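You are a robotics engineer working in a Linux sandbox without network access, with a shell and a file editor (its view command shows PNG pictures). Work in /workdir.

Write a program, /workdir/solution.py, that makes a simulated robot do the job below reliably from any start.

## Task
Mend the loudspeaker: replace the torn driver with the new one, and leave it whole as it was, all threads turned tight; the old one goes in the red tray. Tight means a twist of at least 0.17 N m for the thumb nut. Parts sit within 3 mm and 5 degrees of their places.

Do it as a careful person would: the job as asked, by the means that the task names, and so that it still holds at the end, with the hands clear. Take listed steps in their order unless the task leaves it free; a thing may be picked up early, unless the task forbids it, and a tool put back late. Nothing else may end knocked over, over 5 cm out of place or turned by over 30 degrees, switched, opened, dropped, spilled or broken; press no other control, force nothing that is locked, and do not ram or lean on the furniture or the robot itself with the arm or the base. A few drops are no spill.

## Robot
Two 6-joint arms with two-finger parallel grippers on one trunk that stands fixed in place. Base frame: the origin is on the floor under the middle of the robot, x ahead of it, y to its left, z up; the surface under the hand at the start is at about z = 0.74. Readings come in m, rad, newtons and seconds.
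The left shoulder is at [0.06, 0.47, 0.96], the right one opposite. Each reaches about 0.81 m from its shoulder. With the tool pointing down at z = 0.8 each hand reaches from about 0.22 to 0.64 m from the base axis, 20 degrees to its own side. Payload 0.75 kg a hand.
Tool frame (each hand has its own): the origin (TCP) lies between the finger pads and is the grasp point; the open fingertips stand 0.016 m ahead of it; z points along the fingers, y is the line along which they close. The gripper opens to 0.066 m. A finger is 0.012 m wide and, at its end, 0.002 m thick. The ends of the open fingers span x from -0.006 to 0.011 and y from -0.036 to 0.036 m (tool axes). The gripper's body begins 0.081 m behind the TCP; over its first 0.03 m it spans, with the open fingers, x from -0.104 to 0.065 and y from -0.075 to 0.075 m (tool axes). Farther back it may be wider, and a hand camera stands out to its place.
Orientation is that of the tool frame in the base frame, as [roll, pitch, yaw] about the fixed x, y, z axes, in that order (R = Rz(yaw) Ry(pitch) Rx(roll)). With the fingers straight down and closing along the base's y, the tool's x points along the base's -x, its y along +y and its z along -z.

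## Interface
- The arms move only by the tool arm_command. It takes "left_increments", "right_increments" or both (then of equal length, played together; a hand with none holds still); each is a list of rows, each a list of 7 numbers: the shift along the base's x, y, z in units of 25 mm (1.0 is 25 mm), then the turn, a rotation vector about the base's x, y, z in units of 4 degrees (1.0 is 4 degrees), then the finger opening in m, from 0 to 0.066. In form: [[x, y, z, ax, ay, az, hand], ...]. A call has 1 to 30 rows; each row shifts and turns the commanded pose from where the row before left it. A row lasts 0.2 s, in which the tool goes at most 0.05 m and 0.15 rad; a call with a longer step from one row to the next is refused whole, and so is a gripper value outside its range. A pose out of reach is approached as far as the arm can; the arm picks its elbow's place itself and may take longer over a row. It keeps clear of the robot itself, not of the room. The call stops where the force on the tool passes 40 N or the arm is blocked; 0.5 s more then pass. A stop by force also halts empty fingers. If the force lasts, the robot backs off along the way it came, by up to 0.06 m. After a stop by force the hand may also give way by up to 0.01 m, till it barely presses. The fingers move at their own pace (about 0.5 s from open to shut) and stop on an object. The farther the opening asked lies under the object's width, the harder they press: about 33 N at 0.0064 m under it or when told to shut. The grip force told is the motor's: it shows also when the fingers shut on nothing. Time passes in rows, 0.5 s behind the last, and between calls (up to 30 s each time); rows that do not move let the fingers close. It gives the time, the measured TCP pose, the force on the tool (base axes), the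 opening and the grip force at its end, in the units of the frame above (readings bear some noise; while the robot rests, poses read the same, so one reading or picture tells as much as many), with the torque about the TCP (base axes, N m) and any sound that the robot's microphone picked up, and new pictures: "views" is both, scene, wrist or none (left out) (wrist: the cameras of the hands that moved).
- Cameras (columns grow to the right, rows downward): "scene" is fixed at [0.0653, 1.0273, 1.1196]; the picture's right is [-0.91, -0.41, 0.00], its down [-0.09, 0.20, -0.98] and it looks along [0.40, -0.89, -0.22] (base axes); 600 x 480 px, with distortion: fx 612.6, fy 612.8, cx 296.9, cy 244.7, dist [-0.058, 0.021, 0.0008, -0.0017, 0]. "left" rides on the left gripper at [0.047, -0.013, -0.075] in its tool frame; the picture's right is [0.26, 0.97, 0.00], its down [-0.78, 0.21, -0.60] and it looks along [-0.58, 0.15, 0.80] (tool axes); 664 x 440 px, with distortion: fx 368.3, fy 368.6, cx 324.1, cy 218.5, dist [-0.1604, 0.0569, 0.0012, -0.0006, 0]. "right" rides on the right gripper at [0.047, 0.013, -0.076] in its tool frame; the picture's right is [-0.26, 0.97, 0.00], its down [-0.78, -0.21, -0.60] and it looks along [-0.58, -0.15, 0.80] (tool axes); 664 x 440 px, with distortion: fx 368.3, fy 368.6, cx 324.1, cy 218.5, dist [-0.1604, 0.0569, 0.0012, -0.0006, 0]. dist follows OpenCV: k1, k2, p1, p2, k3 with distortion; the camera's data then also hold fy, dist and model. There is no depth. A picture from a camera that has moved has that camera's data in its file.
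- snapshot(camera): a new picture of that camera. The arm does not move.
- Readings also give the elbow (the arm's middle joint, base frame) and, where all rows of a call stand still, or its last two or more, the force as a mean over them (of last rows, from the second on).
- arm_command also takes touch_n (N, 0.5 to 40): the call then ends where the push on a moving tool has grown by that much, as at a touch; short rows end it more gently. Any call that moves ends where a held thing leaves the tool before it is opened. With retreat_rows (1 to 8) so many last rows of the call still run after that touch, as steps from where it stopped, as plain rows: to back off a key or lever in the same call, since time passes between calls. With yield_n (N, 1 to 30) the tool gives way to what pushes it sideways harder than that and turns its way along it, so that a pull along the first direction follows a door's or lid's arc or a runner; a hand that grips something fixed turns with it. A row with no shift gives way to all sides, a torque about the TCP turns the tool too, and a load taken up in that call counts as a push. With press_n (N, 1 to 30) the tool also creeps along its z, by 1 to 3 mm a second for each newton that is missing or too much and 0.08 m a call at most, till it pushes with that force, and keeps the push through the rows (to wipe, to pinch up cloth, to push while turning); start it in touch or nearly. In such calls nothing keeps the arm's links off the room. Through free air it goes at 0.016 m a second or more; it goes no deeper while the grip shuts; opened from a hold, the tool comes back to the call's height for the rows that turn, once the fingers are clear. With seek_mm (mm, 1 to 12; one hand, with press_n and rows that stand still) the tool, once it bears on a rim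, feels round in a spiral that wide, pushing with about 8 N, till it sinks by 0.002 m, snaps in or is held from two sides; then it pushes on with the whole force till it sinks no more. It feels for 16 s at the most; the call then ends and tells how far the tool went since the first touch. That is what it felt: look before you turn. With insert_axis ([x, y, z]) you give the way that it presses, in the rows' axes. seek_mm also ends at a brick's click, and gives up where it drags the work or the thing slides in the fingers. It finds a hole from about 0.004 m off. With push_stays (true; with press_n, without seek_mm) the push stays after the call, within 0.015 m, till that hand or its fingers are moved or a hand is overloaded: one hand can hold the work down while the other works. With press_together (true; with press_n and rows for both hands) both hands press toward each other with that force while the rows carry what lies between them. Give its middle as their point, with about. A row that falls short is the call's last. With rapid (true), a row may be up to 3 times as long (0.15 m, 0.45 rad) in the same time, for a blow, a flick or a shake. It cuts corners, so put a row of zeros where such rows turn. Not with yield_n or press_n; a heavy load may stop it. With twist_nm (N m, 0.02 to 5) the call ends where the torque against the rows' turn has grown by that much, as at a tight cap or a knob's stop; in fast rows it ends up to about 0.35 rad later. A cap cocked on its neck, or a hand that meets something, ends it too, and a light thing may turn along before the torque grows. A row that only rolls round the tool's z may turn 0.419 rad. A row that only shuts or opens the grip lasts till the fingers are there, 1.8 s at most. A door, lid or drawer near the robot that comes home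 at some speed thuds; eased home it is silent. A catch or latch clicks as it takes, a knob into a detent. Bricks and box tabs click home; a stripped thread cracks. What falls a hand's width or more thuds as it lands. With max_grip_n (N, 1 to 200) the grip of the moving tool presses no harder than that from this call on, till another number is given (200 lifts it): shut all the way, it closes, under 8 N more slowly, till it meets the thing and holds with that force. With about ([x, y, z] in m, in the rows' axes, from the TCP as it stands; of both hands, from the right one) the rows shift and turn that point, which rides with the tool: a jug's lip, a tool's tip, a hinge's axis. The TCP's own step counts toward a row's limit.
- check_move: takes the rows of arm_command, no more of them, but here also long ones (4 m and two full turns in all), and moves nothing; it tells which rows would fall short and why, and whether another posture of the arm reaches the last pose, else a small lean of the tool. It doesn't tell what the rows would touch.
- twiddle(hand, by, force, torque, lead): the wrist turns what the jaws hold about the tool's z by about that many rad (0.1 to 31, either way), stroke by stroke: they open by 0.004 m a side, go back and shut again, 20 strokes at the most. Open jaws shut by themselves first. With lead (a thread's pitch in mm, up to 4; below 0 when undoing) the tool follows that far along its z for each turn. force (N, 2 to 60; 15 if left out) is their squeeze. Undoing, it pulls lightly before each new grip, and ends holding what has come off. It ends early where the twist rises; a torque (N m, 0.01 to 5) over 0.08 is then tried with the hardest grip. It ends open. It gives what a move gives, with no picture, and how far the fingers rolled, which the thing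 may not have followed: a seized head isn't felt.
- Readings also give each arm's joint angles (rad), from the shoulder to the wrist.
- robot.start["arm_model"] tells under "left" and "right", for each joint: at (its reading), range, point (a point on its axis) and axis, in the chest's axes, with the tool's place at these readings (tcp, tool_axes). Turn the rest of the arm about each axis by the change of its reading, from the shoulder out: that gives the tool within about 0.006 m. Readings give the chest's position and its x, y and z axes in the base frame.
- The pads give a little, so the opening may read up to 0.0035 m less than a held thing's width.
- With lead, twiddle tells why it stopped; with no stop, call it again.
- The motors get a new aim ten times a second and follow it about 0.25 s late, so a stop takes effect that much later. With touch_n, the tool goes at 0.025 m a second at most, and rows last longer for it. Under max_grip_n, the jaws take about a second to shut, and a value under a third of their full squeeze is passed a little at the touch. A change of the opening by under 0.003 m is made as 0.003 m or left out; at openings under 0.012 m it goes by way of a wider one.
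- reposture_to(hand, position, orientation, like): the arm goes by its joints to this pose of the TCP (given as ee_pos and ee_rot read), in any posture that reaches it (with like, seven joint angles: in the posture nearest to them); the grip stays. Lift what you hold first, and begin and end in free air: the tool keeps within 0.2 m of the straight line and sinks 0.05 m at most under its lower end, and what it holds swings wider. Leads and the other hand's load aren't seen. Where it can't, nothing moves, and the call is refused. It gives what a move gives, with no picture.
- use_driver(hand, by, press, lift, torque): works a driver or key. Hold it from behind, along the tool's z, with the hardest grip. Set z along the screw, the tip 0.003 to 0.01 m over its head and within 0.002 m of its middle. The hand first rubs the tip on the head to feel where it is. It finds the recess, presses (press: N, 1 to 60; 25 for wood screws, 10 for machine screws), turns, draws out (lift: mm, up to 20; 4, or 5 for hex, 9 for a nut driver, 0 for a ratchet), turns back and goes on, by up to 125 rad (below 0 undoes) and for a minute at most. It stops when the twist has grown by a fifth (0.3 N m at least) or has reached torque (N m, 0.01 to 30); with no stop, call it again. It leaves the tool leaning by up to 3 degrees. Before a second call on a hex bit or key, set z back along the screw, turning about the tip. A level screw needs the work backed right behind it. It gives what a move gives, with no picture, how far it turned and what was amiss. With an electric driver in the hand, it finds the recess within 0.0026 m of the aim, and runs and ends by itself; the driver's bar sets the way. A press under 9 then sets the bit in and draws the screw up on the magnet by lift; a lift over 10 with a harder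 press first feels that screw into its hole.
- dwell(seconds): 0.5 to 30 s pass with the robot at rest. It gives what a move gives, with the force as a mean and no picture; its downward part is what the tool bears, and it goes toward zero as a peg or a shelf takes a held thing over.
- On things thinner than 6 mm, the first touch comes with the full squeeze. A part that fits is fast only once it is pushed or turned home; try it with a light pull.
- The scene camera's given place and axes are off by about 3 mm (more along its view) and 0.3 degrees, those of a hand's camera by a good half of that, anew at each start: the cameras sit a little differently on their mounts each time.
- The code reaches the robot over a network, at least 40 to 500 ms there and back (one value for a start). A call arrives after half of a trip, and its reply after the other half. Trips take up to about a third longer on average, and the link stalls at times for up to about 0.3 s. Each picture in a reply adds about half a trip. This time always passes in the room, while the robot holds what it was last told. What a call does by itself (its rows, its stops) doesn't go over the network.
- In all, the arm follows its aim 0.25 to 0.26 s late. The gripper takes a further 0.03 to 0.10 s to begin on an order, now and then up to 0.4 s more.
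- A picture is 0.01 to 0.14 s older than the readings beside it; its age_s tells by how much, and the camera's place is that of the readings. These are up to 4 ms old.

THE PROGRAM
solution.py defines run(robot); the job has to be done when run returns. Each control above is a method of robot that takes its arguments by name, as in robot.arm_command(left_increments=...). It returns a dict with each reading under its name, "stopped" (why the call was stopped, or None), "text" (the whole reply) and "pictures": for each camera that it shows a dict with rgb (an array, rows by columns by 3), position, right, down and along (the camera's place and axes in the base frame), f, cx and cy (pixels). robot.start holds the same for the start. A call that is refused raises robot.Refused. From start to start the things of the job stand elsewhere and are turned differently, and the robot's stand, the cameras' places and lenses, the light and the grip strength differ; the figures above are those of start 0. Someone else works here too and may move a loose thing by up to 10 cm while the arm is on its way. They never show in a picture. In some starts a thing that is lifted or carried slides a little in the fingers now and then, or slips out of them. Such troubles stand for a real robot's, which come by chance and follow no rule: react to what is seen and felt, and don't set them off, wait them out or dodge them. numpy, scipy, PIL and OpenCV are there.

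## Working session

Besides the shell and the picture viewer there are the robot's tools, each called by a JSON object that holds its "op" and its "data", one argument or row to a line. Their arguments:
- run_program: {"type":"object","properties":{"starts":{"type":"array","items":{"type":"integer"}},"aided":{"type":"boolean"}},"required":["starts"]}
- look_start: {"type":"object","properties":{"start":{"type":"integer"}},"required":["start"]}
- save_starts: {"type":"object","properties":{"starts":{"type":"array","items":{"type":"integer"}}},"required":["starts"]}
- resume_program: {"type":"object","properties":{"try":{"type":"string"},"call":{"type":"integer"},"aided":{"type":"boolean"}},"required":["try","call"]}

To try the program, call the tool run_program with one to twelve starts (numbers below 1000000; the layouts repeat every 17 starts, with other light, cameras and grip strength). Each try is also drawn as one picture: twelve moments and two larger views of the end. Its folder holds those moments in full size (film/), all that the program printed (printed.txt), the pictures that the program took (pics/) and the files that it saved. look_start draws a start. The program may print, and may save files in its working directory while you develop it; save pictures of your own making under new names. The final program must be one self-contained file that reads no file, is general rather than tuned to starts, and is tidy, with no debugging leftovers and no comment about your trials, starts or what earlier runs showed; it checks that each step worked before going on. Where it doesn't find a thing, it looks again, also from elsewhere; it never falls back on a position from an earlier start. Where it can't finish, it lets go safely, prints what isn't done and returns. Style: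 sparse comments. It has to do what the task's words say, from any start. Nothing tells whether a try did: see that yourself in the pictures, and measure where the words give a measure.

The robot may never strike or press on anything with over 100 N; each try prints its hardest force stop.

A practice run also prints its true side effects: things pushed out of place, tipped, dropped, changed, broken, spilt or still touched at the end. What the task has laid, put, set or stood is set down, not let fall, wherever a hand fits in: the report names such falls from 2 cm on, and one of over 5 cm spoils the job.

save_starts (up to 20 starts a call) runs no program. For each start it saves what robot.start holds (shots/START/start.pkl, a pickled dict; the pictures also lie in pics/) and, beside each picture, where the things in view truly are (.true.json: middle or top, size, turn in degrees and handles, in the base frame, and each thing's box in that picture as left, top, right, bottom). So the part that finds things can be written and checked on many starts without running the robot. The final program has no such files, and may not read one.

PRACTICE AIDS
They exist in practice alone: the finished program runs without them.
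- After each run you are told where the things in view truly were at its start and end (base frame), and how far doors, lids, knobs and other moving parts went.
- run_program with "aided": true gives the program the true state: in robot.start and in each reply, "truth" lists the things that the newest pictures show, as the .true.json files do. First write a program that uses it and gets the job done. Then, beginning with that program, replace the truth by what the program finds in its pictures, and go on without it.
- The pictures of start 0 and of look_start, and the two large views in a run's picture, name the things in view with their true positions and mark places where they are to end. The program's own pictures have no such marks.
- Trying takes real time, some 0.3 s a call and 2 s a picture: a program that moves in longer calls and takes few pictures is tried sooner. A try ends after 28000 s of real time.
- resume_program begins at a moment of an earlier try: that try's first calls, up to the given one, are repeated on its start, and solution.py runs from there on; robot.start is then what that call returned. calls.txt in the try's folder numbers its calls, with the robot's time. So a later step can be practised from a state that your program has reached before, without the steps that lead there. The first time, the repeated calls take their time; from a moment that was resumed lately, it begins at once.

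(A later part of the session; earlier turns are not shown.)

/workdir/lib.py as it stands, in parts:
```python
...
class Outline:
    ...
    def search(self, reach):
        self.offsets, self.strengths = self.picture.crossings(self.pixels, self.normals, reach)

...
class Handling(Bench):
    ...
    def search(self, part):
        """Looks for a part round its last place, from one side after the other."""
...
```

```bash
cd /workdir && cat src/e_bench.py && cat t69.py && cat v/harness_resume_057.py && cat ed.py && ls
```

```text
# ---------------------------------------------------------------- what is where

WORK_AREA = np.array([0.47, 0, 0.74])
FIXED = spread(1e-3, 1e-3, 1e-3, 1e-3)
SEATED = spread(0.2, 0.7, 0.6, 0.2)
THREADED = spread(0.3, 0.1, 0.15, 0.6)
RESTING = spread(0.4, 2, 1.5, 0.4)
ON_TABLE = spread(0.8, 3, 4.5, 2.5)
ASTRAY = spread(4, 4, 4.5, 4.5)
SLID = spread(6, 6, 5, 6)
GRIPPED = np.diag(np.r_[np.array([1.2, 5, 1.5]) * DEG, np.array([1.5, 0.5, 1.5]) * MM] ** 2)


class Part:
    """A loose part. It is on the "studs", the "baffle", the "table" or an arm, or it is "astray" or "lost".

    Its pose is given in the frame of the cabinet or the tool where these carry it, else in the base frame.
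    """

    def __init__(self, name, shape, seat=(0, 0, 0), hold=0, width=0, foot=0, holes=(0,), headings=None):
        self.name, self.shape = name, shape
        self.seat, self.hold, self.width = pose(np.array(seat) * MM), Z * hold * MM, width * MM
        self.foot, self.holes = foot * MM, np.outer(holes, Y) * MM
        self.round, self.headings = headings is None, np.array(headings or [0]) * DEG
        self.on, self.where = "studs", self.seat
        self.store = None
        self.share = self.sought = 0.0

    @property
    def held(self):
        return isinstance(self.on, Arm)

    @property
    def seen(self):
        return self.share > 0.4 and self.sought > 15

    def tipped(self, tilt):
        """The pose of a nut or sleeve that touches a level plane at that tilt."""
        axes = turn(Y * tilt)
        return pose(-Z * (self.shape.edges(Z)[:, :3] @ axes[2]).min(), axes)


class Bench:
    """Keeps track of the cabinet and the parts through the hands' cameras."""

    def __init__(self, robot):
        self.robot = robot
        self.calibration = Calibration()
        self.calibration.set_cabinet(WORK_AREA + Z * CABINET_HEIGHT * MM, 0)
        self.arms = [Arm(robot, side, self.calibration) for side in ("left", "right")]
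        self.cabinet_shape = cabinet_shape()
        studs = {"left": STUD_Y, "right": -STUD_Y}
        nut, sleeve, driver = nut_shape(), sleeve_shape(), driver_shape()
        self.nuts = [Part(k + " nut", nut, (0, y, 31), 8, 25) for k, y in studs.items()]
        self.sleeves = [Part(k + " sleeve", sleeve, (0, y, 4), 12, 15) for k, y in studs.items()]
        ears = STUD_Y, -STUD_Y
        self.guard = Part("guard", guard_shape(), (0, 0, 26), 13, 31, 0, ears, [0])
        self.torn, self.new = (Part(k + " driver", driver, (0, 0, 0), 3, 20, DRIVER_FOOT, ears, headings)
                               for k, headings in (("torn", [0, 20, 30, 40, 50]), ("new", [10, 20, 30, 40])))
        self.tray = Part("red tray", tray_shape(), headings=[0])
        self.new.on = self.tray.on = "lost"
        self.parts = self.nuts + self.sleeves + [self.guard, self.torn, self.new, self.tray]
        self.cabinet_share, self.surveyed = 0.0, False

    @property
    def cabinet(self):
        return self.calibration.cabinet()

    @property
    def table_height(self):
        return self.cabinet[2, 3] - CABINET_HEIGHT * MM

    def place_of(self, part):
        if part.held:
            return part.on.tool() @ part.where
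        return self.cabinet @ part.where if part.on in ("studs", "baffle") else part.where

    def jostled(self):
        self.calibration.loosen_cabinet(1.5 * MM, 1 * DEG)

    def look(self, arm, picture=None):
        """Takes a picture and corrects the calibration and the poses of all that it shows."""
        picture = picture or arm.picture()
        calibration = self.calibration
        expected = calibration.expect(lambda state: inv(arm.camera(state)) @ calibration.cabinet(state))
        fit = Fit()
        fit.add("camera", arm.camera(), FIXED)
        fit.add("cabinet", *expected[:2], self.cabinet_shape, on="camera")
        for part in self.parts:
            place, yaw = part.where[:3, 3], yaw_of(part.where)
            if part.on is arm:
                moved = adjoint(inv(part.where) @ pose(PAD))
                fit.add(part.name, inv(arm.mount()) @ part.where, moved @ GRIPPED @ moved.T, part.shape, on="camera")
            elif part.on == "studs":
                fit.add(part.name, level([*part.seat[:2, 3], place[2]], yaw), THREADED if part in self.nuts else SEATED,
                        part.shape, on="cabinet")
            elif part.on == "baffle":
                fit.add(part.name, level([*place[:2], part.foot], yaw), RESTING, part.shape, on="cabinet")
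            elif part.on == "table" and np.linalg.norm(place - arm.camera()[:3, 3]) < 0.33:
                fit.add(part.name, level(place, yaw), ON_TABLE, part.shape)
            elif part.on == "astray" and np.linalg.norm(place - arm.camera()[:3, 3]) < 0.25:
                fit.add(part.name, part.where, ASTRAY, part.shape)
        fit.view(picture, "camera", fit.shapes)
        fit.solve()
        self.cabinet_share = fit.share("cabinet") * (fit.support["cabinet"][0] > 25)
        if self.cabinet_share > 0.35:
            calibration.learn(expected, fit.between("camera", "cabinet"), fit.doubt("camera", "cabinet"))
        for part in self.parts:
            part.share = part.sought = 0.0
            if part.name in fit.poses:
                part.share, part.sought = fit.share(part.name), fit.support[part.name][1]
                if part.seen and part.on in ("studs", "baffle"):
                    part.where = fit.between("cabinet", part.name)
                elif part.seen:
                    part.where = (arm.mount() if part.on is arm else arm.camera()) @ fit.between("camera", part.name)
        picture.camera = arm.camera()
        return picture

    def scene(self):
        return Picture(self.robot.snapshot(camera="scene")["pictures"]["scene"])

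    def things(self, but=None):
        """The shapes and poses of all that is known, but one part."""
        return [(self.cabinet_shape, self.cabinet)] + [(part.shape, self.place_of(part)) for part in self.parts
                                                       if part is not but and part.on != "lost"]

    def seek(self, picture, part, where, doubt):
        """Looks for a part about a pose. Gives how sure that is (0 to 1), the evidence, and the pose that fits."""
        fit = Fit()
        fit.add("camera", picture.camera, FIXED)
        for number, (shape, place) in enumerate(self.things(but=part)):
            fit.add(number, place, FIXED, shape)
        fit.add(part.name, where, doubt, part.shape)
        fit.view(picture, "camera", [part.name])
        score = fit.solve()
        found, sought = fit.support[part.name]
        return found / (sought + 10), score - 0.35 * sought, fit.poses[part.name]

    def put(self, part, on, where):
        """Notes what carries a part, and its pose in the base frame."""
        part.on, part.where = on, np.eye(4)
        part.where = inv(self.place_of(part)) @ where
        for arm in self.arms:
            arm.cargo = next((each for each in self.parts if each.on is arm), None)

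    def find_cabinet(self, picture, near, reach):
        """Looks for the cabinet, with what stands on it, within that reach of a place. Tells whether it was found."""
        middle = pose(np.r_[near[:2], self.cabinet[2, 3]])
        found = [(-np.inf, 0, middle)]
        for rough in sweep(picture, self.cabinet_shape, middle, reach, np.arange(-40, 50, 10) * DEG, [], 3):
            nearest = yaw_of(self.cabinet) + wrap(yaw_of(rough) - yaw_of(self.cabinet), np.pi / 2)
            for yaw in [nearest] if self.surveyed else [yaw_of(rough), wrap(yaw_of(rough) + np.pi / 2, np.pi)]:
                fit = Fit()
                fit.add("camera", picture.camera, FIXED)
                fit.add("cabinet", level(rough[:3, 3], yaw), spread(0.2, 4, 10, 2), self.cabinet_shape)
                for part in self.parts:
                    if part.on in ("studs", "baffle"):
                        fit.add(part.name, part.where, SEATED, part.shape, on="cabinet")
                fit.view(picture, "camera", fit.shapes)
                found.append((fit.solve(2), fit.share("cabinet"), fit.poses["cabinet"]))
        _, share, where = max(found, key=lambda f: f[0])
        if share > 0.3:
            self.calibration.set_cabinet(np.r_[where[:2, 3], middle[2, 3]], yaw_of(where))
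        return share > 0.3

    def find_tray(self, picture):
        """Fits the tray's edges where it was and where the picture is red. Tells whether it was found."""
        signs = redness(picture, self.table_height + 0.02, self.things(but=self.tray))
        yaws, scores = match_rectangle(signs, TRAY_SIZE)
        best = np.unravel_index(scores.argmax(), scores.shape)
        red = level(MAP[best[1:]] + Z * self.table_height, yaws[best[0]])
        found = [self.seek(picture, self.tray, red @ level((0, 0, 0), yaw), spread(0.3, 5, 12, 2))
                 for yaw in (0, np.pi / 2) if scores[best] > 0.7]
        if self.tray.on == "table":
            sure, evidence, where = self.seek(picture, self.tray, self.tray.where, ON_TABLE)
            found.append((sure, evidence + 10, where))
        sure, _, where = max(found, key=lambda f: f[1], default=(0, 0, None))
        if sure > 0.35:
            self.put(self.tray, "table", where)
        return sure > 0.35

    def vacant(self, part, where):
        """Tells whether a place is free of the other parts, for which the part might be mistaken."""
        low = where[2, 3] < self.cabinet[2, 3] - 0.03
        others = [other for other in self.parts if other not in (part, self.tray) and other.on != "lost"]
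        return all(np.linalg.norm((where - self.place_of(other))[:2, 3]) > 0.7 * max(part.shape.size, other.shape.size)
                   for other in others if other.shape is part.shape or low and other.on == "table")

    def landings(self, part, near):
        """Ways in which a part may have come to rest: what it is on then, a pose and the doubt about it."""
        table, top = pose([*near[:2], self.table_height + part.foot]), pose([*near[:2], self.cabinet[2, 3]])
        if not part.round:
            askew = shifted(top, Z * (part.seat[2, 3] + 6 * MM))
            return [("table", table, spread(0.5, 4, 4, 2)), ("astray", askew, spread(8, 4, 4, 6))]
        planes = [table, top] + [shifted(top, Z * 0.03)] * (self.guard.on == "studs")
        tilts = (0, 55, 90, 125, 180) if part in self.nuts else (0, 90)
        return [("astray", plane @ part.tipped(tilt * DEG), spread(8 if tilt % 180 else 1.5, 4, 4, 4))
                for plane in planes for tilt in tilts]

    def hints(self, picture, part, middle, reach):
        """Poses level with a given one and within that reach of it, at which a picture may show the part."""
        things = self.things(but=part)
        yaws = np.arange(0, 360 if abs(middle[2, 2]) < 0.9 else 1, 15) * DEG
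        if part in self.nuts:
            known = [apply(self.place_of(nut), nut.hold) for nut in self.nuts if nut.on != "lost"]
            return [where for patch in brass_patches(picture, but=known)
                    for where in lay_over(picture, patch, part.shape, middle, yaws, things)
                    if np.abs(where - middle)[:2, 3].max() < reach]
        if part.round:
            return sweep(picture, part.shape, middle, reach, yaws[:12], things, 4)
        coarse, fine = (np.arange(0, 180, step) * DEG for step in (60, 5))
        return [turned for where in sweep(picture, part.shape, middle, reach, coarse, things, 3)
                for turned in sweep(picture, part.shape, where, 0, fine, things, 1)]

    def spot(self, picture, part, near, reach, least=0):
        """Looks for a part at its seat and within that reach of a place. Tells whether it was found."""
        cabinet = self.cabinet
        sure, _, where = self.seek(picture, part, cabinet @ part.seat, spread(1, 2, 1.5, 3))
        if sure > 0.5 and self.vacant(part, where):
            self.put(part, "studs", where)
            return True
        found = []
        for on, middle, doubt in self.landings(part, near):
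            for where in self.hints(picture, part, middle, reach):
                over_cabinet = np.abs(apply(inv(cabinet), where[:3, 3])[:2]).max() < CABINET_HALF
                if over_cabinet == (where[2, 3] > cabinet[2, 3] - 0.03):
                    found.append((*self.seek(picture, part, where, doubt), on))
        for sure, evidence, where, on in sorted(found, key=lambda f: -f[1]):
            if sure > 0.45 and evidence > least and self.vacant(part, where):
                self.put(part, on, where)
                return True
        return False
import sys,pickle,time,types; sys.path.insert(0,'/workdir')
from lib import *
for run in '057_start101','057_start83','057_start95','057_start94','053_start59','053_start70':
    n,b=pickle.load(open(f'runs/{run}/ck_8.pkl','rb'))
    for a in b.arms: a.cargo=None
    w=b.new.where; goal=b.cabinet@b.new.seat
    print(run,'cab',b.cabinet[:2,3].round(3),round(yaw_of(b.cabinet)/DEG),'new',w[:2,3].round(3),round(yaw_of(w)/DEG),'torn store',b.torn.store is not None and b.torn.store[:2,3].round(3),'direct',[round(b.choose_grasp(a,b.new,goal,'studs')[0]) if b.choose_grasp(a,b.new,goal,'studs')[0]<1e9 else None for a in b.arms])
    for x,y in (0.30,0.0),(0.32,-0.05),(0.34,-0.08),(0.30,0.05):
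        sp=pose([x,y,w[2,3]]); b.new.where=w; c,g,like,arm=b.best_carry(b.new,sp,'table')
        if c==np.inf: print('   ',x,y,'inf'); continue
        res=[]
        for yaw in range(0,180,30):
            b.new.where=level(sp[:3,3],yaw*DEG); r=b.best_carry(b.new,goal,'studs'); res.append('%s%.0f'%(r[3].side[0],r[0]))
        print('   ',x,y,'leg1 %.0f'%c,arm.side,'leg2',res)
import sys; sys.path.insert(0,'/workdir')
from harness import *
def run(robot):
    lib.ATTEMPTS=4
    rec,b=resume(robot,'057_start101/ck_5.pkl')
    lib.Job.stand_clear=lambda s: None
    go(rec,b,6,9)
def sub(f,a,b,n=1):
    s=open(f).read(); assert a in s,(f,a); open(f,'w').write(s.replace(a,b,n))
def between(f,a,b,new):
    s=open(f).read(); i=s.index(a); j=s.index(b,i) if b else len(s); open(f,'w').write(s[:i]+new+s[j:])
A,B,C,D,E,J=['src/'+n for n in('a_geom.py','b_shapes.py','c_vision.py','d_arm.py','e_bench.py','f_job.py')]
__pycache__
build.py
ctx.sh
dev.py
e1.py
e2.py
e3.py
e4.py
ed.py
geo0.py
harness.py
kin0.py
lags.sh
last.sh
lg.sh
lib.py
mont.py
pics
rep.py
replay.py
rr.py
runs
sb.sh
seq.py
shots
sm.sh
solution.py
sp.sh
src
src_034
src_038
src_040
src_041
src_043
src_044
src_048
src_052
src_054
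src_056
start0
stops.sh
t1.py
t10.py
t11.py
t12.py
t13.py
t14.py
t15.py
t16.py
t17.py
t18.py
t19.py
t2.py
t20.py
t21.py
t22.py
t3.py
t30.py
t31.py
t32.py
t33.py
t34.py
t35.py
t36.py
t37.py
t38.py
t4.py
t40.py
t41.py
t42.py
t43.py
t44.py
t45.py
t46.py
t47.py
t48.py
t5.py
t50.py
t51.py
t52.py
t53.py
t54.py
t55.py
t56.py
t57.py
t6.py
t60.py
t61.py
t62.py
t63.py
t64.py
t65.py
t66.py
t67.py
t68.py
t69.py
t7.py
t8.py
t9.py
tab.py
v
viz.py
```

```bash
cd /workdir && cat t68.py && timeout 500 python3 t68.py 2>&1 | tail -70
```

```text
import glob,re,numpy as np
out=[]
for f in sorted(glob.glob('runs/0[45]*/log.txt')):
    T=open(f).read()
    if 'practice drop' in T: continue
    m=re.search(r'===== \d+ put_on new driver\n(.*?)(=== CHECK|\Z)',T,re.S)
    if not m: continue
    S=m[1]; st=int(f.split('start')[1].split('/')[0])
    g=re.findall(r'--- grasp new driver (\w+) cost (\d+) lean (\d+) rel (\S+)',S)
    if not g: continue
    g=min(g[-2:],key=lambda x:int(x[1]))
    held=re.findall(r'look #\d+ \w \S+ cab (\S+) jump \[([^\]]*)\].*\n\s+held new driver \[([^\]]*)\] in cab \[([^\]]*)\]',S)
    H=[(c,np.array(j.replace('|','').split(),float),np.array(p.replace('|','').split(),float),np.array(q.replace('|','').split(),float)) for c,j,p,q in held]
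    near=[h for h in H if np.abs(h[3][3:5]).max()<15]
    loads=[float(x) for x in re.findall(r'load ([\d.]+)',S)]
    used=len(re.findall(r'look #\d+ '+g[0][0],T[:m.start()]))
    if near: out.append((st%17,f"L{st%17:2d} {f.split('/')[1]:13s} {g[0][0]} cost {g[1]:>3} lean {g[2]} rel {g[3]} load {max(loads):.2f} before {used:2d} looks {len(near):2d} pivot {near[-1][2][1]-near[0][2][1]:5.1f} cab {near[0][0]} jump {near[0][1].round(1).tolist()}"))
for o in sorted(out): print(o[1])
L 0 041_start34   r cost  47 lean 40 rel 10 load 1.01 before 31 looks  3 pivot  -0.0 cab 0.32/140 jump [-0.0, -0.0, -0.0, -0.0, -0.0, 0.0]
L 0 053_start68   r cost  51 lean 42 rel 20 load 1.00 before 33 looks  3 pivot   0.0 cab 0.37/177 jump [0.2, 0.1, -0.1, -0.3, 1.5, 0.6]
L 1 040_start18   r cost  51 lean 42 rel 10 load 1.01 before 29 looks  3 pivot   0.0 cab 0.44/168 jump [-0.3, -0.1, 0.9, 0.5, -0.7, 0.3]
L 1 041_start35   r cost  41 lean 34 rel 20 load 1.00 before 32 looks  3 pivot  -0.1 cab 0.46/127 jump [-0.0, -0.1, 0.2, 0.6, 0.4, 1.2]
L 1 043_start35   r cost  52 lean 42 rel 10 load 1.01 before 33 looks  3 pivot   0.1 cab 0.50/185 jump [0.1, 0.1, -0.1, -0.7, -1.7, -0.1]
L 1 053_start69   r cost  53 lean 42 rel 10 load 1.02 before 33 looks  3 pivot  -0.1 cab 0.52/179 jump [-0.0, 0.1, 0.0, -1.0, 0.2, -0.0]
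L 2 041_start36   r cost  50 lean 42 rel 10 load 1.01 before 31 looks  3 pivot  -0.1 cab 0.38/150 jump [0.1, -0.1, -0.3, 0.2, 1.2, 0.7]
L 2 053_start70   r cost  53 lean 18 rel 40 load 1.06 before 32 looks  3 pivot  -0.1 cab 0.52/96 jump [0.0, -0.0, -0.1, -1.2, -0.8, -0.0]
L 3 040_start20   r cost  42 lean 22 rel 40 load 1.03 before 30 looks  7 pivot   8.3 cab 0.56/101 jump [0.1, -0.2, -0.1, 0.3, 0.8, 0.4]
L 3 041_start37   r cost  36 lean 22 rel 40 load 1.03 before 30 looks  3 pivot  -0.1 cab 0.41/103 jump [-0.1, 0.1, -0.1, 0.1, -0.3, 0.2]
L 4 041_start38   r cost  20 lean 12 rel 30 load 1.02 before 31 looks  4 pivot  -0.1 cab 0.67/71 jump [-0.1, -0.1, -0.0, 0.7, -0.2, -0.0]
L 4 057_start89   r cost  18 lean 12 rel 20 load 1.01 before 32 looks  3 pivot   0.0 cab 0.63/73 jump [-0.1, -0.1, -0.1, 0.9, -0.1, 0.3]
L 5 040_start22   r cost  23 lean 16 rel 20 load 1.05 before 30 looks  3 pivot  -8.8 cab 0.64/59 jump [-0.1, 0.0, 0.1, 0.7, -0.1, 0.0]
L 5 043_start39   r cost  23 lean 16 rel 20 load 1.00 before 31 looks  3 pivot  -0.0 cab 0.80/72 jump [-0.2, 0.1, -0.1, -1.6, -1.7, -0.2]
L 6 040_start23   r cost  58 lean 44 rel 30 load 0.99 before 30 looks  3 pivot  -0.0 cab 0.48/174 jump [0.2, -0.1, -0.1, 0.3, 0.1, 0.5]
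L 6 041_start40   r cost  49 lean 22 rel 40 load 1.05 before 30 looks  3 pivot  -0.1 cab 0.49/117 jump [-0.1, 0.0, 0.0, -0.1, -0.1, -0.0]
L 6 043_start40   r cost  55 lean 22 rel 40 load 1.04 before 32 looks  4 pivot   5.6 cab 0.54/114 jump [-0.1, -0.0, 0.0, 0.0, 0.1, 0.0]
L 7 040_start24   r cost  44 lean 34 rel 30 load 1.04 before 46 looks  4 pivot -10.2 cab 0.52/141 jump [-0.1, 0.4, -0.1, -5.1, -3.6, -1.2]
L 7 041_start24   r cost  41 lean 30 rel 30 load 1.01 before 31 looks  3 pivot  -0.0 cab 0.48/125 jump [-0.1, 0.0, -0.3, -0.6, -0.5, -0.5]
L 7 043_start41   r cost  42 lean 32 rel 30 load 1.00 before 32 looks  3 pivot  -0.5 cab 0.50/143 jump [0.0, 0.0, -0.5, -0.5, -0.7, -0.1]
L 8 040_start25   r cost  45 lean 20 rel 30 load 1.06 before 71 looks  3 pivot  -0.2 cab 0.69/90 jump [-0.0, -0.0, -0.1, -1.1, -1.2, -0.1]
L 8 043_start42   r cost  39 lean 20 rel 30 load 1.04 before 70 looks  3 pivot  -1.0 cab 0.72/81 jump [0.0, 0.0, -0.2, -0.9, -0.6, 0.1]
L 8 053_start59   r cost  42 lean 22 rel 40 load 1.09 before 73 looks  4 pivot  -9.2 cab 0.43/127 jump [0.0, 0.0, 0.1, -0.4, -0.7, 0.6]
L 9 040_start26   r cost  51 lean 40 rel 30 load 1.00 before 32 looks  3 pivot   0.3 cab 0.46/166 jump [-0.1, -0.0, -0.2, -0.1, -0.7, -0.7]
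L 9 043_start26   r cost  74 lean 42 rel 30 load 1.13 before 39 looks 10 pivot -15.9 cab 0.46/162 jump [0.4, 0.1, 0.4, -2.3, 2.2, -1.7]
L 9 043_start43   r cost  67 lean 42 rel 30 load 1.04 before 32 looks  3 pivot   0.0 cab 0.42/169 jump [-0.1, -0.1, -0.4, 1.4, -1.4, -0.6]
L 9 053_start60   r cost  62 lean 40 rel 30 load 1.03 before 33 looks  3 pivot   0.0 cab 0.44/157 jump [-0.2, 0.1, -0.2, 0.6, -1.1, -0.7]
L 9 057_start94   r cost  61 lean 40 rel 30 load 1.03 before 31 looks  3 pivot   0.1 cab 0.43/147 jump [-0.2, 0.1, -0.1, -1.1, -2.5, -0.6]
L10 040_start27   r cost 118 lean 50 rel 30 load 1.06 before 24 looks  3 pivot   0.0 cab 0.76/85 jump [-0.0, -0.2, 0.0, -0.2, -0.8, -0.8]
L10 041_start27   r cost  70 lean 42 rel 30 load 1.22 before 25 looks  3 pivot  -0.0 cab 0.44/153 jump [-0.0, 0.0, -0.1, -0.2, -0.3, -0.5]
L10 043_start27   r cost  83 lean 44 rel 30 load 1.07 before 25 looks  4 pivot  -0.1 cab 0.38/107 jump [-0.1, 0.1, -0.1, -1.0, -0.5, -0.5]
L10 043_start44   r cost  74 lean 42 rel 20 load 1.07 before 25 looks  4 pivot  -0.1 cab 0.47/188 jump [0.2, -0.1, 0.3, 0.5, 2.5, -0.5]
L10 053_start61   r cost  80 lean 44 rel 30 load 1.06 before 25 looks  3 pivot  -0.1 cab 0.46/161 jump [-0.0, -0.2, 0.0, -0.2, -0.7, -0.4]
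L10 057_start95   r cost  77 lean 42 rel 20 load 1.08 before 25 looks  4 pivot  -0.1 cab 0.51/192 jump [0.0, -0.2, -0.1, 0.6, -0.0, -0.2]
L11 043_start45   r cost  23 lean 16 rel 30 load 1.00 before 32 looks  3 pivot   0.1 cab 0.61/69 jump [0.1, -0.0, -0.1, 0.6, 1.0, 0.3]
L11 053_start62   r cost  26 lean 18 rel 30 load 1.00 before 32 looks  3 pivot  -0.1 cab 0.61/89 jump [-0.0, 0.1, 0.0, -0.9, -0.2, -0.1]
L12 043_start46   r cost  50 lean 20 rel 40 load 1.05 before 32 looks  3 pivot  -0.2 cab 0.46/112 jump [-0.0, 0.1, 0.0, -0.7, -1.1, 0.2]
L12 053_start63   r cost  55 lean 20 rel 40 load 1.07 before 32 looks  3 pivot  -0.3 cab 0.44/109 jump [-0.1, -0.0, -0.1, -0.3, -1.4, 0.4]
L13 040_start30   l cost  40 lean 34 rel -30 load 1.02 before 29 looks 17 pivot  -8.4 cab 0.41/165 jump [0.0, -0.2, 0.4, 3.5, -0.1, 1.1]
L13 053_start64   r cost  41 lean 34 rel 30 load 1.01 before 31 looks  3 pivot   0.0 cab 0.52/155 jump [-0.1, 0.1, -0.5, 0.6, 0.2, -0.3]
L14 040_start31   r cost  38 lean 32 rel 20 load 1.01 before 30 looks  3 pivot  -0.1 cab 0.45/119 jump [0.1, 0.0, -0.0, 0.3, 1.0, -0.5]
L14 053_start65   r cost  44 lean 36 rel 20 load 1.00 before 32 looks  3 pivot   0.1 cab 0.44/173 jump [-0.5, 0.2, -0.3, -1.6, -2.8, -0.8]
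L15 040_start32   r cost  96 lean 42 rel 30 load 1.12 before 35 looks  3 pivot  -0.1 cab 0.51/187 jump [0.0, -0.2, -0.0, 0.5, -0.4, -0.3]
L15 053_start66   r cost  95 lean 42 rel 30 load 1.11 before 33 looks  3 pivot   0.0 cab 0.52/156 jump [-0.0, 0.0, -0.4, 0.0, -0.6, -0.7]
L15 057_start100  r cost  97 lean 42 rel 30 load 1.12 before 42 looks  6 pivot  -1.9 cab 0.17/151 jump [-0.0, -0.0, -0.0, 0.0, -0.0, 0.0]
L15 057_start117  r cost  94 lean 44 rel 30 load 1.10 before 33 looks  4 pivot   0.0 cab 0.57/151 jump [0.1, -0.1, 0.1, -0.5, 0.4, -0.5]
L15 057_start83   r cost 101 lean 42 rel 30 load 1.12 before 33 looks  3 pivot   0.1 cab 0.43/156 jump [0.1, -0.0, -0.4, 0.3, -0.6, -0.9]
L16 040_start33   r cost 116 lean 48 rel 40 load 1.16 before  1 looks  3 pivot   0.0 cab 0.54/113 jump [0.0, -0.4, -0.0, 0.3, -0.6, 2.6]
L16 041_start33   r cost 121 lean 46 rel 40 load 1.17 before  1 looks  3 pivot   0.0 cab 0.52/115 jump [-0.4, -0.2, -0.2, -1.9, -2.9, -0.9]
L16 053_start67   r cost 115 lean 46 rel 40 load 1.15 before  1 looks  3 pivot   0.6 cab 0.56/105 jump [-0.5, -0.3, 0.0, 0.9, -2.2, 0.8]
L16 057_start101  r cost 102 lean 46 rel 40 load 1.13 before  1 looks 20 pivot  -5.5 cab 0.57/154 jump [0.2, -0.9, 1.0, 1.2, 1.6, -1.0]
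L16 057_start118  r cost 117 lean 46 rel 40 load 1.15 before  1 looks  3 pivot   0.4 cab 0.56/162 jump [-0.0, -0.5, -0.1, 1.1, -1.0, 1.3]
L16 058_start101  r cost 122 lean 48 rel 40 load 1.22 before  0 looks 21 pivot -18.8 cab 0.68/139 jump [-0.0, -0.4, -0.1, 3.1, 0.0, -3.1]
```

```bash
cd /workdir && timeout 500 python3 t69.py 2>&1 | tail -40; cat harness.py
```

```text
057_start101 cab [0.465 0.068] -4 new [ 0.442 -0.114] 52 torn store False direct [None, 102]
    0.3 0.0 leg1 8 right leg2 ['l28', 'l30', 'l44', 'l31', 'l26', 'l26']
    0.32 -0.05 leg1 6 right leg2 ['l45', 'l64', 'r102', 'l58', 'l33', 'l35']
    0.34 -0.08 leg1 6 right leg2 ['l73', 'r113', 'r102', 'r105', 'l81', 'l61']
    0.3 0.05 leg1 27 right leg2 ['l27', 'l30', 'l33', 'l39', 'l26', 'l27']
057_start83 cab [0.47  0.054] -2 new [ 0.425 -0.195] 73 torn store False direct [None, 101]
    0.3 0.0 leg1 10 right leg2 ['l34', 'l37', 'l54', 'l44', 'l34', 'l35']
    0.32 -0.05 leg1 2 right leg2 ['l45', 'l73', 'r97', 'r100', 'l39', 'l35']
    0.34 -0.08 leg1 2 right leg2 ['l73', 'r117', 'r98', 'r100', 'l90', 'l61']
    0.3 0.05 leg1 28 right leg2 ['l34', 'l36', 'l41', 'l44', 'l34', 'l38']
057_start95 cab [0.409 0.053] -1 new [ 0.358 -0.22 ] 172 torn store False direct [None, 77]
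    0.3 0.0 leg1 17 right leg2 ['l20', 'l24', 'l40', 'l110', 'r92', 'l26']
    0.32 -0.05 leg1 12 right leg2 ['r75', 'r80', 'r70', 'r73', 'r103', 'r103']
    0.34 -0.08 leg1 3 right leg2 ['r73', 'r80', 'r70', 'r73', 'r77', 'r71']
    0.3 0.05 leg1 31 right leg2 ['l19', 'l19', 'l29', 'l52', 'l191', 'l26']
057_start94 cab [0.461 0.003] 2 new [ 0.419 -0.305] 63 torn store False direct [None, 61]
    0.3 0.0 leg1 10 right leg2 ['r57', 'l57', 'r69', 'r114', 'l67', 'r60']
    0.32 -0.05 leg1 2 right leg2 ['l55', 'r69', 'r58', 'r70', 'r63', 'r59']
    0.34 -0.08 leg1 4 right leg2 ['r61', 'r70', 'r57', 'r71', 'r63', 'r59']
    0.3 0.05 leg1 28 right leg2 ['l55', 'l57', 'l61', 'l67', 'l55', 'l66']
053_start59 cab [ 0.507 -0.087] 0 new [ 0.5   -0.083] 2 torn store [0.37 0.08] direct [200, 34]
    0.3 0.0 leg1 27 right leg2 ['r35', 'r34', 'r35', 'r37', 'r40', 'r38']
    0.32 -0.05 leg1 27 right leg2 ['r35', 'r36', 'r35', 'r37', 'r41', 'r38']
    0.34 -0.08 leg1 27 right leg2 ['r35', 'r36', 'r35', 'r37', 'r41', 'r37']
    0.3 0.05 leg1 27 right leg2 ['r36', 'r34', 'r35', 'r38', 'r62', 'r63']
053_start70 cab [0.414 0.006] 0 new [ 0.427 -0.263] 171 torn store False direct [None, 53]
    0.3 0.0 leg1 12 right leg2 ['l35', 'l38', 'l54', 'l89', 'r63', 'r43']
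    0.32 -0.05 leg1 50 right leg2 ['r97', 'l96', 'linf', 'linf', 'linf', 'r66']
    0.34 -0.08 leg1 54 right leg2 ['linf', 'r81', 'r90', 'linf', 'linf', 'linf']
    0.3 0.05 leg1 35 right leg2 ['l35', 'l37', 'l41', 'l67', 'l93', 'l43']
import sys, pickle, time, os, traceback
sys.path.insert(0,'/workdir')
import lib
from viz import *
LOG=open('log.txt','w')
def say(*a): print(*a,file=LOG,flush=True)
def both(*a): say('PRINT',*a); print(*a)
lib.print=both
class Rec:
    """records the replies; pictures go to PNG"""
    def __init__(s,robot): s.r=robot; s.start=robot.start; s.Refused=robot.Refused; s.n=0; s.wall={}; s.t0=time.time(); s.f=open('rec.pkl','wb'); s.dump('start',{},robot.start); s.truth=robot.start.get('truth',[]); s.known={}
    def dump(s,name,k,r):
        r=dict(r); r['pictures']={c:dict(p,rgb=cv2.imencode('.png',p['rgb'])[1]) for c,p in r.get('pictures',{}).items()}
        pickle.dump((name,k,r),s.f); s.f.flush()
    def __getattr__(s,name):
        def call(**k):
            t0=time.time(); r=getattr(s.r,name)(**k); s.wall[name]=s.wall.get(name,0)+time.time()-t0; s.n+=1; s.dump(name,k,r); s.last=r
            if r.get('truth'): s.truth=r['truth']
            h=k.get('hand') or next((x[:-11] for x in k if x.endswith('_increments')),None)
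            if h and name!='check_move':
                opt={a:b for a,b in k.items() if not a.endswith('increments') and a not in('views','hand','position','orientation','like')}
                rows=np.array(k.get(h+'_increments',[[0]*7])); d=rows.sum(0)
                extra=[l for l in r['text'].split('\n') if not l.startswith(('time_s','left_','right_','chest','left joints','right joints','truth'))]
                say(f"  #{s.n} t{r['time_s']:.0f} {name[:4]} {h[0]} n{len(rows)} d{(d[:3]*25).round(1)} r{np.linalg.norm(d[3:6])*4:.0f} {opt or ''} -> {(np.array(r[h+'_ee_pos'])*1000).round(1)} F{np.round(r.get(h+'_mean force',r[h+'_ft_force']),1)} T{r[h+'_ft_torque']} w{r[h+'_gripper_width']*1000:.1f} g{r[h+'_grasp_force']:.0f}",*extra)
            return r
        return call
    def show(s,*names):
        for t in s.truth:
            if 'centre' in t and any(n in t['name'] for n in names): say('     TRUTH',t['name'],t['centre'],t['yaw'],t['tilt'])
def hook(rec):
    os.makedirs('ov',exist_ok=True); old=lib.Bench.look; solve=lib.Fit.solve; last=[None]
    def keep(self,*a): last[0]=self; return solve(self,*a)
    lib.Fit.solve=keep
    def look(self,arm,*a,**k):
        c0=inv(arm.camera())@self.cabinet; t=time.time()
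        p=old(self,arm,*a,**k); f=last[0]
        cv2.imwrite(f'ov/{rec.n:04d}.jpg',overlay(f,scale=1.5))
        say(f'  look #{rec.n} {arm.side[0]} {time.time()-t:.1f}s cab {f.share("cabinet"):.2f}/{f.support["cabinet"][1]:.0f} jump',f6(inv(c0)@inv(arm.camera())@self.cabinet),' '.join(f'{p.name[0]}{p.name.split()[-1][0]}:{p.share:.2f}/{p.sought:.0f}' for p in self.parts if p.sought>0),*[f'turns {self.turns_from_seat(p):.2f}' for p in self.nuts if p.on=='studs' and p.sought>100],*[f'\n      held {p.name} '+f6(p.where@pose(axes=DOWN))+' in cab '+f6(inv(self.cabinet)@self.place_of(p)) for p in self.parts if p.on is arm])
        return p
    lib.Bench.look=look
    oldk=lib.Bench.seek
    def seek(self,picture,part,where,doubt):
        r=oldk(self,picture,part,where,doubt); r[0]>.4 and say(f'    seek #{rec.n}',part.name,'%.2f %.0f'%r[:2],f6(r[2]),'tilt %.0f'%(tilt_of(r[2])/DEG),'moved',f6(inv(where)@r[2])); return r
    lib.Bench.seek=seek
    oldg=lib.Job.choose_grasp
    def choose(self,arm,part,*a):
        t=time.time(); c,g,y=oldg(self,arm,part,*a)
        if g is not None:
            s=y
            say(f'--- grasp {part.name} {arm.side} cost {c:.0f} lean {tilt_of(g@pose(axes=DOWN))/DEG:.0f} rel {heading_of(g)/DEG:.0f} heading {heading_of(s@g)/DEG:.0f} gap',round(self.clearance(part,s@g,part.width+.012)/MM,1),'slack %.0f load %.2f'%(arm.chain.slack(s@g)/MM,arm.chain.load(s@g,part.foot>0)),f'{time.time()-t:.1f}s')
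        return c,g,y
    lib.Job.choose_grasp=choose
    olds=lib.Arm.sink
    def sink(self,target,point=PAD,*a,**k):
        say('    sink from',(self.miss(target,point)[0]/MM).round(1)); r=olds(self,target,point,*a,**k); say('    sink',r,(self.miss(target,point)[0]/MM).round(1)); return r
    lib.Arm.sink=sink
    oldm=lib.Arm.move
    def move(self,target,*a,**k):
        q0=self.q; oldm(self,target,*a,**k); s,r=self.miss(target); A=turn(Z*self.chain.azimuth(target[:3,3]))
        say('      miss',(s@A/MM).round(1),(r@A/DEG).round(1),'dq',((self.q-q0)*1000).round(),'lag',((self.chain.solve(self.aim,self.q)-self.q)*1000).round(),'slack %.0f load %.2f'%(self.chain.slack(self.read)/MM,self.chain.load(self.read,self.laden)))
    lib.Arm.move=move
    oldc=lib.Arm.correct
    def correct(self,target,point,limits):
        q0=self.q; a0=self.chain.solve(self.aim,q0); e0=self.errors(target,point,[1]*6)[0]; oldc(self,target,point,limits); e=self.errors(target,point,[1]*6)[0]; a=self.chain.solve(self.aim,q0)
        say('      corr',e0.round(1),'>',e.round(1),'cmd',((a-a0)*1000).round(),'got',((self.q-q0)*1000).round(),'lag',((a-self.q)*1000).round())
    lib.Arm.correct=correct
    oldt=lib.Job.spin
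    def spin(self,arm,nut,by):
        t=self.turns_from_seat(nut); c=self.cabinet; r=oldt(self,arm,nut,by); say('    spin %.2f -> %.2f miss'%(t,self.turns_from_seat(nut)),(arm.miss(self.on_nut(arm,nut),ON_AXIS*Z)[0]@turn(Z*arm.chain.azimuth(arm.read[:3,3]))/MM).round(1),'lean %.1f slack %.0f swing %.2f cab'%(np.arccos(-arm.tool()[2,2])/DEG,arm.chain.slack(arm.read)/MM,self.swing(arm,nut)),(six_of(inv(c)@self.cabinet)[[3,4,2]]/[MM,MM,DEG]).round(1)); return r
    lib.Job.spin=spin
    oldr=lib.Job.recover
    def recover(self,part):
        try: oldr(self,part)
        finally: say('RECOVER',part.name,part.on if isinstance(part.on,str) else 'held',f6(self.place_of(part)),'tilt %.0f'%(tilt_of(self.place_of(part))/DEG)); rec.show('cab',part.name.split()[-1])
    lib.Job.recover=recover
def checkpoint(rec,b,name):
    for o in [b]+b.arms: o.robot=None
    pickle.dump((rec.n,b),open(f'ck_{name}.pkl','wb'))
    for o in [b]+b.arms: o.robot=rec
    say(f'=== CHECKPOINT {name} at call {rec.n}, wall {time.time()-rec.t0:.0f}',{k:round(v) for k,v in rec.wall.items()})
def resume(robot,path):
    rec=Rec(robot); hook(rec); rec.n,b=pickle.load(open('/workdir/runs/'+path,'rb'))
    for o in [b]+b.arms: o.robot=rec
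    for a in b.arms:
        if a.side+'_ee_pos' in robot.start: assert np.abs(a.read[:3,3]-robot.start[a.side+'_ee_pos']).max()<.004,('wrong call; want',rec.n)
    import types; new=Job(types.SimpleNamespace(start=pickle.load(open('/workdir/shots/0/start.pkl','rb')))); b.cabinet_shape=new.cabinet_shape
    for p,q in zip(b.parts,new.parts):
        for k,v in vars(q).items():
            if k not in vars(p) or k in('shape','hold','width','foot','holes','headings'): setattr(p,k,v)
    for a,c in zip(b.arms,new.arms): a.chain.upper,a.chain.fore=c.chain.upper,c.chain.fore; a.cargo=next((p for p in b.parts if p.on is a),None)
    b.surveyed=True
    for k,v in vars(new).items():
        if k not in vars(b): setattr(b,k,v)
    return rec,b
def begin(robot):
    rec=Rec(robot); hook(rec); b=Job(rec); b.survey(); rec.show('cab','new','tray')
    for p in b.new,b.tray: say('  found',p.name,p.on,f6(p.where))
    return rec,b
def go(rec,b,first=0,last=99):
    for i,(_,step,part) in list(enumerate(b.steps()))[first:last+1]:
        say('=====',i,step.__name__,part.name)
        try: b.insist(step,part)
        except Trouble as t: both('TROUBLE in',i,step.__name__,part.name,t); rec.show('nut','cab','sleeve','guard','driver'); b.stand_clear(); return
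        except Exception: both('CRASH',traceback.format_exc()); return
        rec.show('cab',part.name.split()[-1],*['tray']*(part is b.torn)); checkpoint(rec,b,str(i))
    b.stand_clear()
    both('DONE')
def resume_any(robot,pattern):
    import glob
    def off(p):
        n,b=pickle.load(open(p,'rb'))
        return max(np.abs(a.read[:3,3]-robot.start[a.side+'_ee_pos']).max() for a in b.arms)+abs(max(a.reply['time_s'] for a in b.arms)-robot.start['time_s'])*1e-4
    best=min(glob.glob('/workdir/runs/'+pattern),key=off); say('resume',best)
    return resume(robot,best[len('/workdir/runs/'):])
def inject(rec,b,chance,seed=None):
    """practice only: opens the fingers at a random moment of a carry"""
    rng=np.random.default_rng(seed if seed is not None else int(abs(rec.start['left_ee_pos'][0]+rec.start['right_ee_rot'][1])*1e7)%100000)
    st={'left':None,'done':set()}; ol=lib.Job.lift; oc=lib.Arm.call; os_=lib.Job.fetch
    def lift(self,arm,part,source,on):
        key=(part.name,on)
        if key not in st['done']:
            st['done'].add(key)
            if rng.random()<chance(part,on):
                top=self.route(part,source,on)[0][2,3]-source[2,3]
                st.update(left=rng.uniform(0.015,top+0.015 if rng.random()<.7 else top+.06),part=part,on=on); st['d']=st['left']
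        return ol(self,arm,part,source,on)
    def call(self,control,**k):
        if st['left'] is not None and control=='arm_command' and st['part'].on is self:
            rows=np.array(k[self.side+'_increments']); d=np.cumsum(np.linalg.norm(rows[:,:3],axis=1)*.025*(np.arange(len(rows))>0))
            hit=np.flatnonzero(d>st['left'])
            if len(hit):
                i=hit[0]; rows=np.vstack([rows,np.zeros((2,7))])[:i+2]; rows[i:,6]=st['part'].width+.008; st['left']=None
                z0=b.place_of(st['part'])[2,3]; k[self.side+'_increments']=rows.tolist(); oc(self,control,**k); self.lose_aim(); self.opening=rows[-1,6]
                self.take(rec.dwell(seconds=1.5)); T=[]
                for c in self.side,'scene': T+=rec.snapshot(camera=c).get('truth',[])
                word=st['part'].name.split()[-1]; seen=set()
                for t in T:
                    if 'centre' in t and word in t['name'] and tuple(t['centre']) not in seen:
                        seen.add(tuple(t['centre'])); p=apply(inv(b.cabinet),np.array(t['centre']))
                        say('DROP',st['part'].name,'from',st['on'],'at %.0f'%(st['d']/MM),'call',rec.n,'|',t['name'],(p/MM).round(),'tilt',t['tilt'])
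                checkpoint(rec,b,'drop%d'%rec.n)
                raise Trouble('a practice drop')
            st['left']-=d[-1]
        return oc(self,control,**k)
    def fetch(self,*a):
        try: return os_(self,*a)
        finally: st['left']=None
    lib.Job.lift,lib.Arm.call,lib.Job.fetch=lift,call,fetch
```

```bash
cd /workdir && python3 - <<'EOF'
import glob,re,numpy as np
out=[]
for f in sorted(glob.glob('runs/05*/log.txt')):
    T=open(f).read()
    m=re.search(r'===== \d+ hand_over torn driver\n(.*?)(=== CHECK|\Z)',T,re.S)
    if not m: continue
    st=int(f.split('start')[1].split('/')[0])
    g=re.findall(r'--- grasp torn driver (\w+) cost (\d+) lean (\d+) rel (\S+)',m[1])
    out.append((st%17,f.split('/')[1],g[:2],'moved' if '#' in m[1] else ''))
for o in sorted(out): print(*o)
S=[]
for f in sorted(glob.glob('runs/05*/log.txt')):
    s=[float(x) for x in re.findall(r'miss .* slack (-?\d+) load',open(f).read())]
    if s: S.append((min(s),f.split('/')[1]))
print(sorted(S)[:20])
EOF
```

```text
0 053_start68 [('left', '32', '30', '-30')] 
1 053_start69 [('left', '79', '44', '-30')] 
2 053_start70 [('left', '32', '28', '-30')] 
4 057_start89 [('left', '64', '42', '-40')] 
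8 053_start59 [('left', '119', '48', '-40'), ('left', '125', '48', '-40')] moved
9 053_start60 [('left', '51', '40', '-30')] 
9 057_start94 [('left', '50', '42', '-30')] 
10 053_start61 [('left', '10', '10', '-50')] 
10 057_start95 [('left', '10', '10', '-50')] 
11 053_start62 [('left', '57', '42', '-30')] 
12 053_start63 [('left', '31', '28', '-30')] 
12 055_start63 [('left', '31', '28', '-30')] 
13 053_start64 [('left', '32', '30', '-30')] 
14 053_start65 [('left', '78', '42', '-30')] 
15 053_start66 [('left', '30', '28', '-30')] 
15 057_start100 [('left', '36', '34', '-30')] 
15 057_start117 [('left', '32', '28', '-30')] 
15 057_start83 [('left', '30', '28', '-30')] 
16 053_start67 [('left', '15', '14', '-50')] 
16 057_start101 [('left', '15', '14', '-40')] 
16 057_start118 [('left', '15', '14', '-50')] 
16 058_start101 [('left', '14', '14', '-40')] 
[(-0.0, '058_start101'), (2.0, '053_start64'), (8.0, '053_start59'), (8.0, '053_start60'), (8.0, '053_start63'), (8.0, '053_start65'), (8.0, '053_start66'), (9.0, '053_start69'), (11.0, '053_start62'), (12.0, '053_start61'), (12.0, '053_start67'), (12.0, '053_start70'), (12.0, '057_start95'), (13.0, '050_start30'), (13.0, '057_start100'), (13.0, '057_start94'), (14.0, '053_start68'), (14.0, '057_start101'), (14.0, '057_start118'), (15.0, '057_start83')]
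```

```bash
cd /workdir && grep -n -B8 -A4 'slack 2 load' runs/053_start64/log.txt | cut -c1-260; echo ------; grep -n -B14 -A6 'slack -0 load' runs/058_start101/log.txt | cut -c1-260 | head -60
```

```text
644-  #324 t639 arm_ r n1 d[-0.2 -0.3 -4. ] r0  -> [413.5   2.5 906.7] F[-0.5 -2.  -0.8] T[-0.05, 0.06, -0.05] w31.2 g33
645-  #325 t640 arm_ r n1 d[-0.3 -0.5 -6.3] r1  -> [413.7   2.5 902.5] F[-1.5 -0.6  2.8] T[0.11, 0.01, -0.03] w31.2 g33
646-  #326 t641 arm_ r n1 d[-0.2 -0.3 -3.6] r0  -> [413.9   2.9 902.2] F[0.  0.7 5.3] T[0.27, 0.05, 0.01] w31.2 g33
647-  #327 t642 arm_ r n1 d[-0.1 -0.2 -2. ] r0  -> [414.2   3.1 902.1] F[-1.7 -2.8  6.1] T[0.34, 0.01, 0.01] w31.2 g33
648-  #328 t643 arm_ r n1 d[-0.1 -0.2 -2. ] r0  -> [414.9   3.4 901.6] F[-3.4 -5.8  6.3] T[0.63, -0.03, 0.09] w31.2 g33
649-    sink False [-0.7 -0.4 -1.8]
650-  #329 t644 arm_ r n3 d[ 2.3  3.  17.4] r2  -> [415.3   4.5 905.4] F[-0.3 -0.4 -0.1] T[-0.07, 0.02, -0.03] w42.9 g0
651-  #330 t646 arm_ r n5 d[-0.3 -0.2 28.4] r1  -> [415.5   5.4 937. ] F[-3.  -4.2 -0.5] T[0.03, -0.07, 0.02] w42.9 g0
652:      miss [-1.5 -0.2 -1.1] [ 0.  -0.1 -0.2] dq [   0.   59. -222.   -1.  160.  -37.] lag [ -0. -34.  39.  -0. -25.   8.] slack 2 load 0.95
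653-  look #331 r 2.4s cab 0.70/152 jump [-0.04 -0.18  0.43 |   0.67   0.08  -0.51] rn:0.71/24 rs:0.43/15 gg:0.70/1073 nd:0.75/461
654-     TRUTH speaker guard [0.413, 0.001, 0.885] -92.0 0
655-     TRUTH loudspeaker cabinet [0.413, 0.001, 0.816] -92.0 0
656-=== CHECKPOINT 12 at call 331, wall 1320 {'reposture_to': 63, 'arm_command': 979, 'snapshot': 203}
------
384-PRINT Trying again, as the new driver would not go over the studs
385-  look #375 r 3.1s cab 0.77/78 jump [ 0.12  0.02 -0.20 |   0.19   0.04   0.14] ln:0.19/57 nd:0.52/861 
386-      held new driver [10.84 32.57 38.76 |   4.94  -0.00  14.29] in cab [-0.63 -0.97  0.54 |   1.02  -2.91  57.27]
387-  #376 t706 arm_ r n9 d[-37.4  -4.9  75.3] r2  -> [449.2  91.8 906.9] F[-2.2 -3.  -0.7] T[0.02, -0.18, 0.0] w20.3 g33 stops so far: 1 stopped in row 8 (right hand): the arm was blocked; the commanded pose is now the measured one
388-RECOVER new driver held [-3.68  0.89 -1.52 | 451.33  87.11 896.88] tilt 4
389-     TRUTH new driver [0.457, 0.085, 0.877] -92.0 5
390-     TRUTH torn driver [0.425, 0.388, 0.779] -74.0 0
391-     TRUTH loudspeaker cabinet [0.465, 0.098, 0.816] -90.0 0
392-PRINT Trying again, as the right arm fell short: stopped in row 8 (right hand): the arm was blocked; the commanded pose is now the measured one
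393-  #377 t708 arm_ r n6 d[ 1.8 -3.6 99.2] r7  -> [450.7  93.9 956.9] F[ 3.5  6.6 -7.3] T[0.07, -0.07, 0.01] w20.3 g33 stops so far: 1
394-      miss [-2.8 -0.9  9.5] [ 0.  -1.1 -0.1] dq [  -5.    4. -164.   34.  112.  -35.] lag [  -3. -136.   96.   -3.  -60.   14.] slack 2 load 1.20
395-  look #378 r 1.8s cab 0.49/36 jump [ 0.00  0.00  0.00 |   0.00  -0.00   0.00] nd:0.55/882 
396-      held new driver [ 9.97 26.24 39.94 |   4.43  -0.10  14.41] in cab [ 2.19 -4.81 -1.09 | -14.53  -8.13  97.20]
397-  #379 t711 arm_ r n8 d[ -21.7  -39.6 -133.9] r26  -> [428.8  61.6 913.3] F[ 1.9  4.6 16.9] T[0.41, 0.06, -0.06] w20.4 g33 stops so far: 1
398:      miss [38.3 -2.4 51.6] [  0.5 -10.4  -0.1] dq [ -13.  117. -146.   73.  303.  -69.] lag [-10.  37.   0.   5.  26. -17.] slack -0 load 1.20
399-  look #380 r 2.2s cab 0.50/112 jump [ 0.16  0.46  0.44 |  -4.02   1.31   0.09] ln:0.38/66 rn:0.31/69 rs:0.31/12 nd:0.60/841 
400-      held new driver [ 4.06 15.04 42.30 |   3.25   0.04  14.14] in cab [ 0.38 -3.25 -1.71 | -35.40 -42.39  55.34]
401-  #381 t714 arm_ r n30 d[-25.1 -34.7   7.5] r197  -> [425.   60.1 915.5] F[-0.8  1.7  2.7] T[0.33, 0.17, 0.02] w20.4 g34 right hand out of reach, approached as far as the arm can: row 2 (row 2: the arm is stretched; short by 0.003 m and 0.052 rad) stops so
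402-RECOVER new driver held [-2.24 -6.07 -4.16 | 425.39  54.61 906.96] tilt 6
403-     TRUTH new driver [0.429, 0.051, 0.887] -94.0 6
404-     TRUTH torn driver [0.425, 0.388, 0.779] -74.0 0
```

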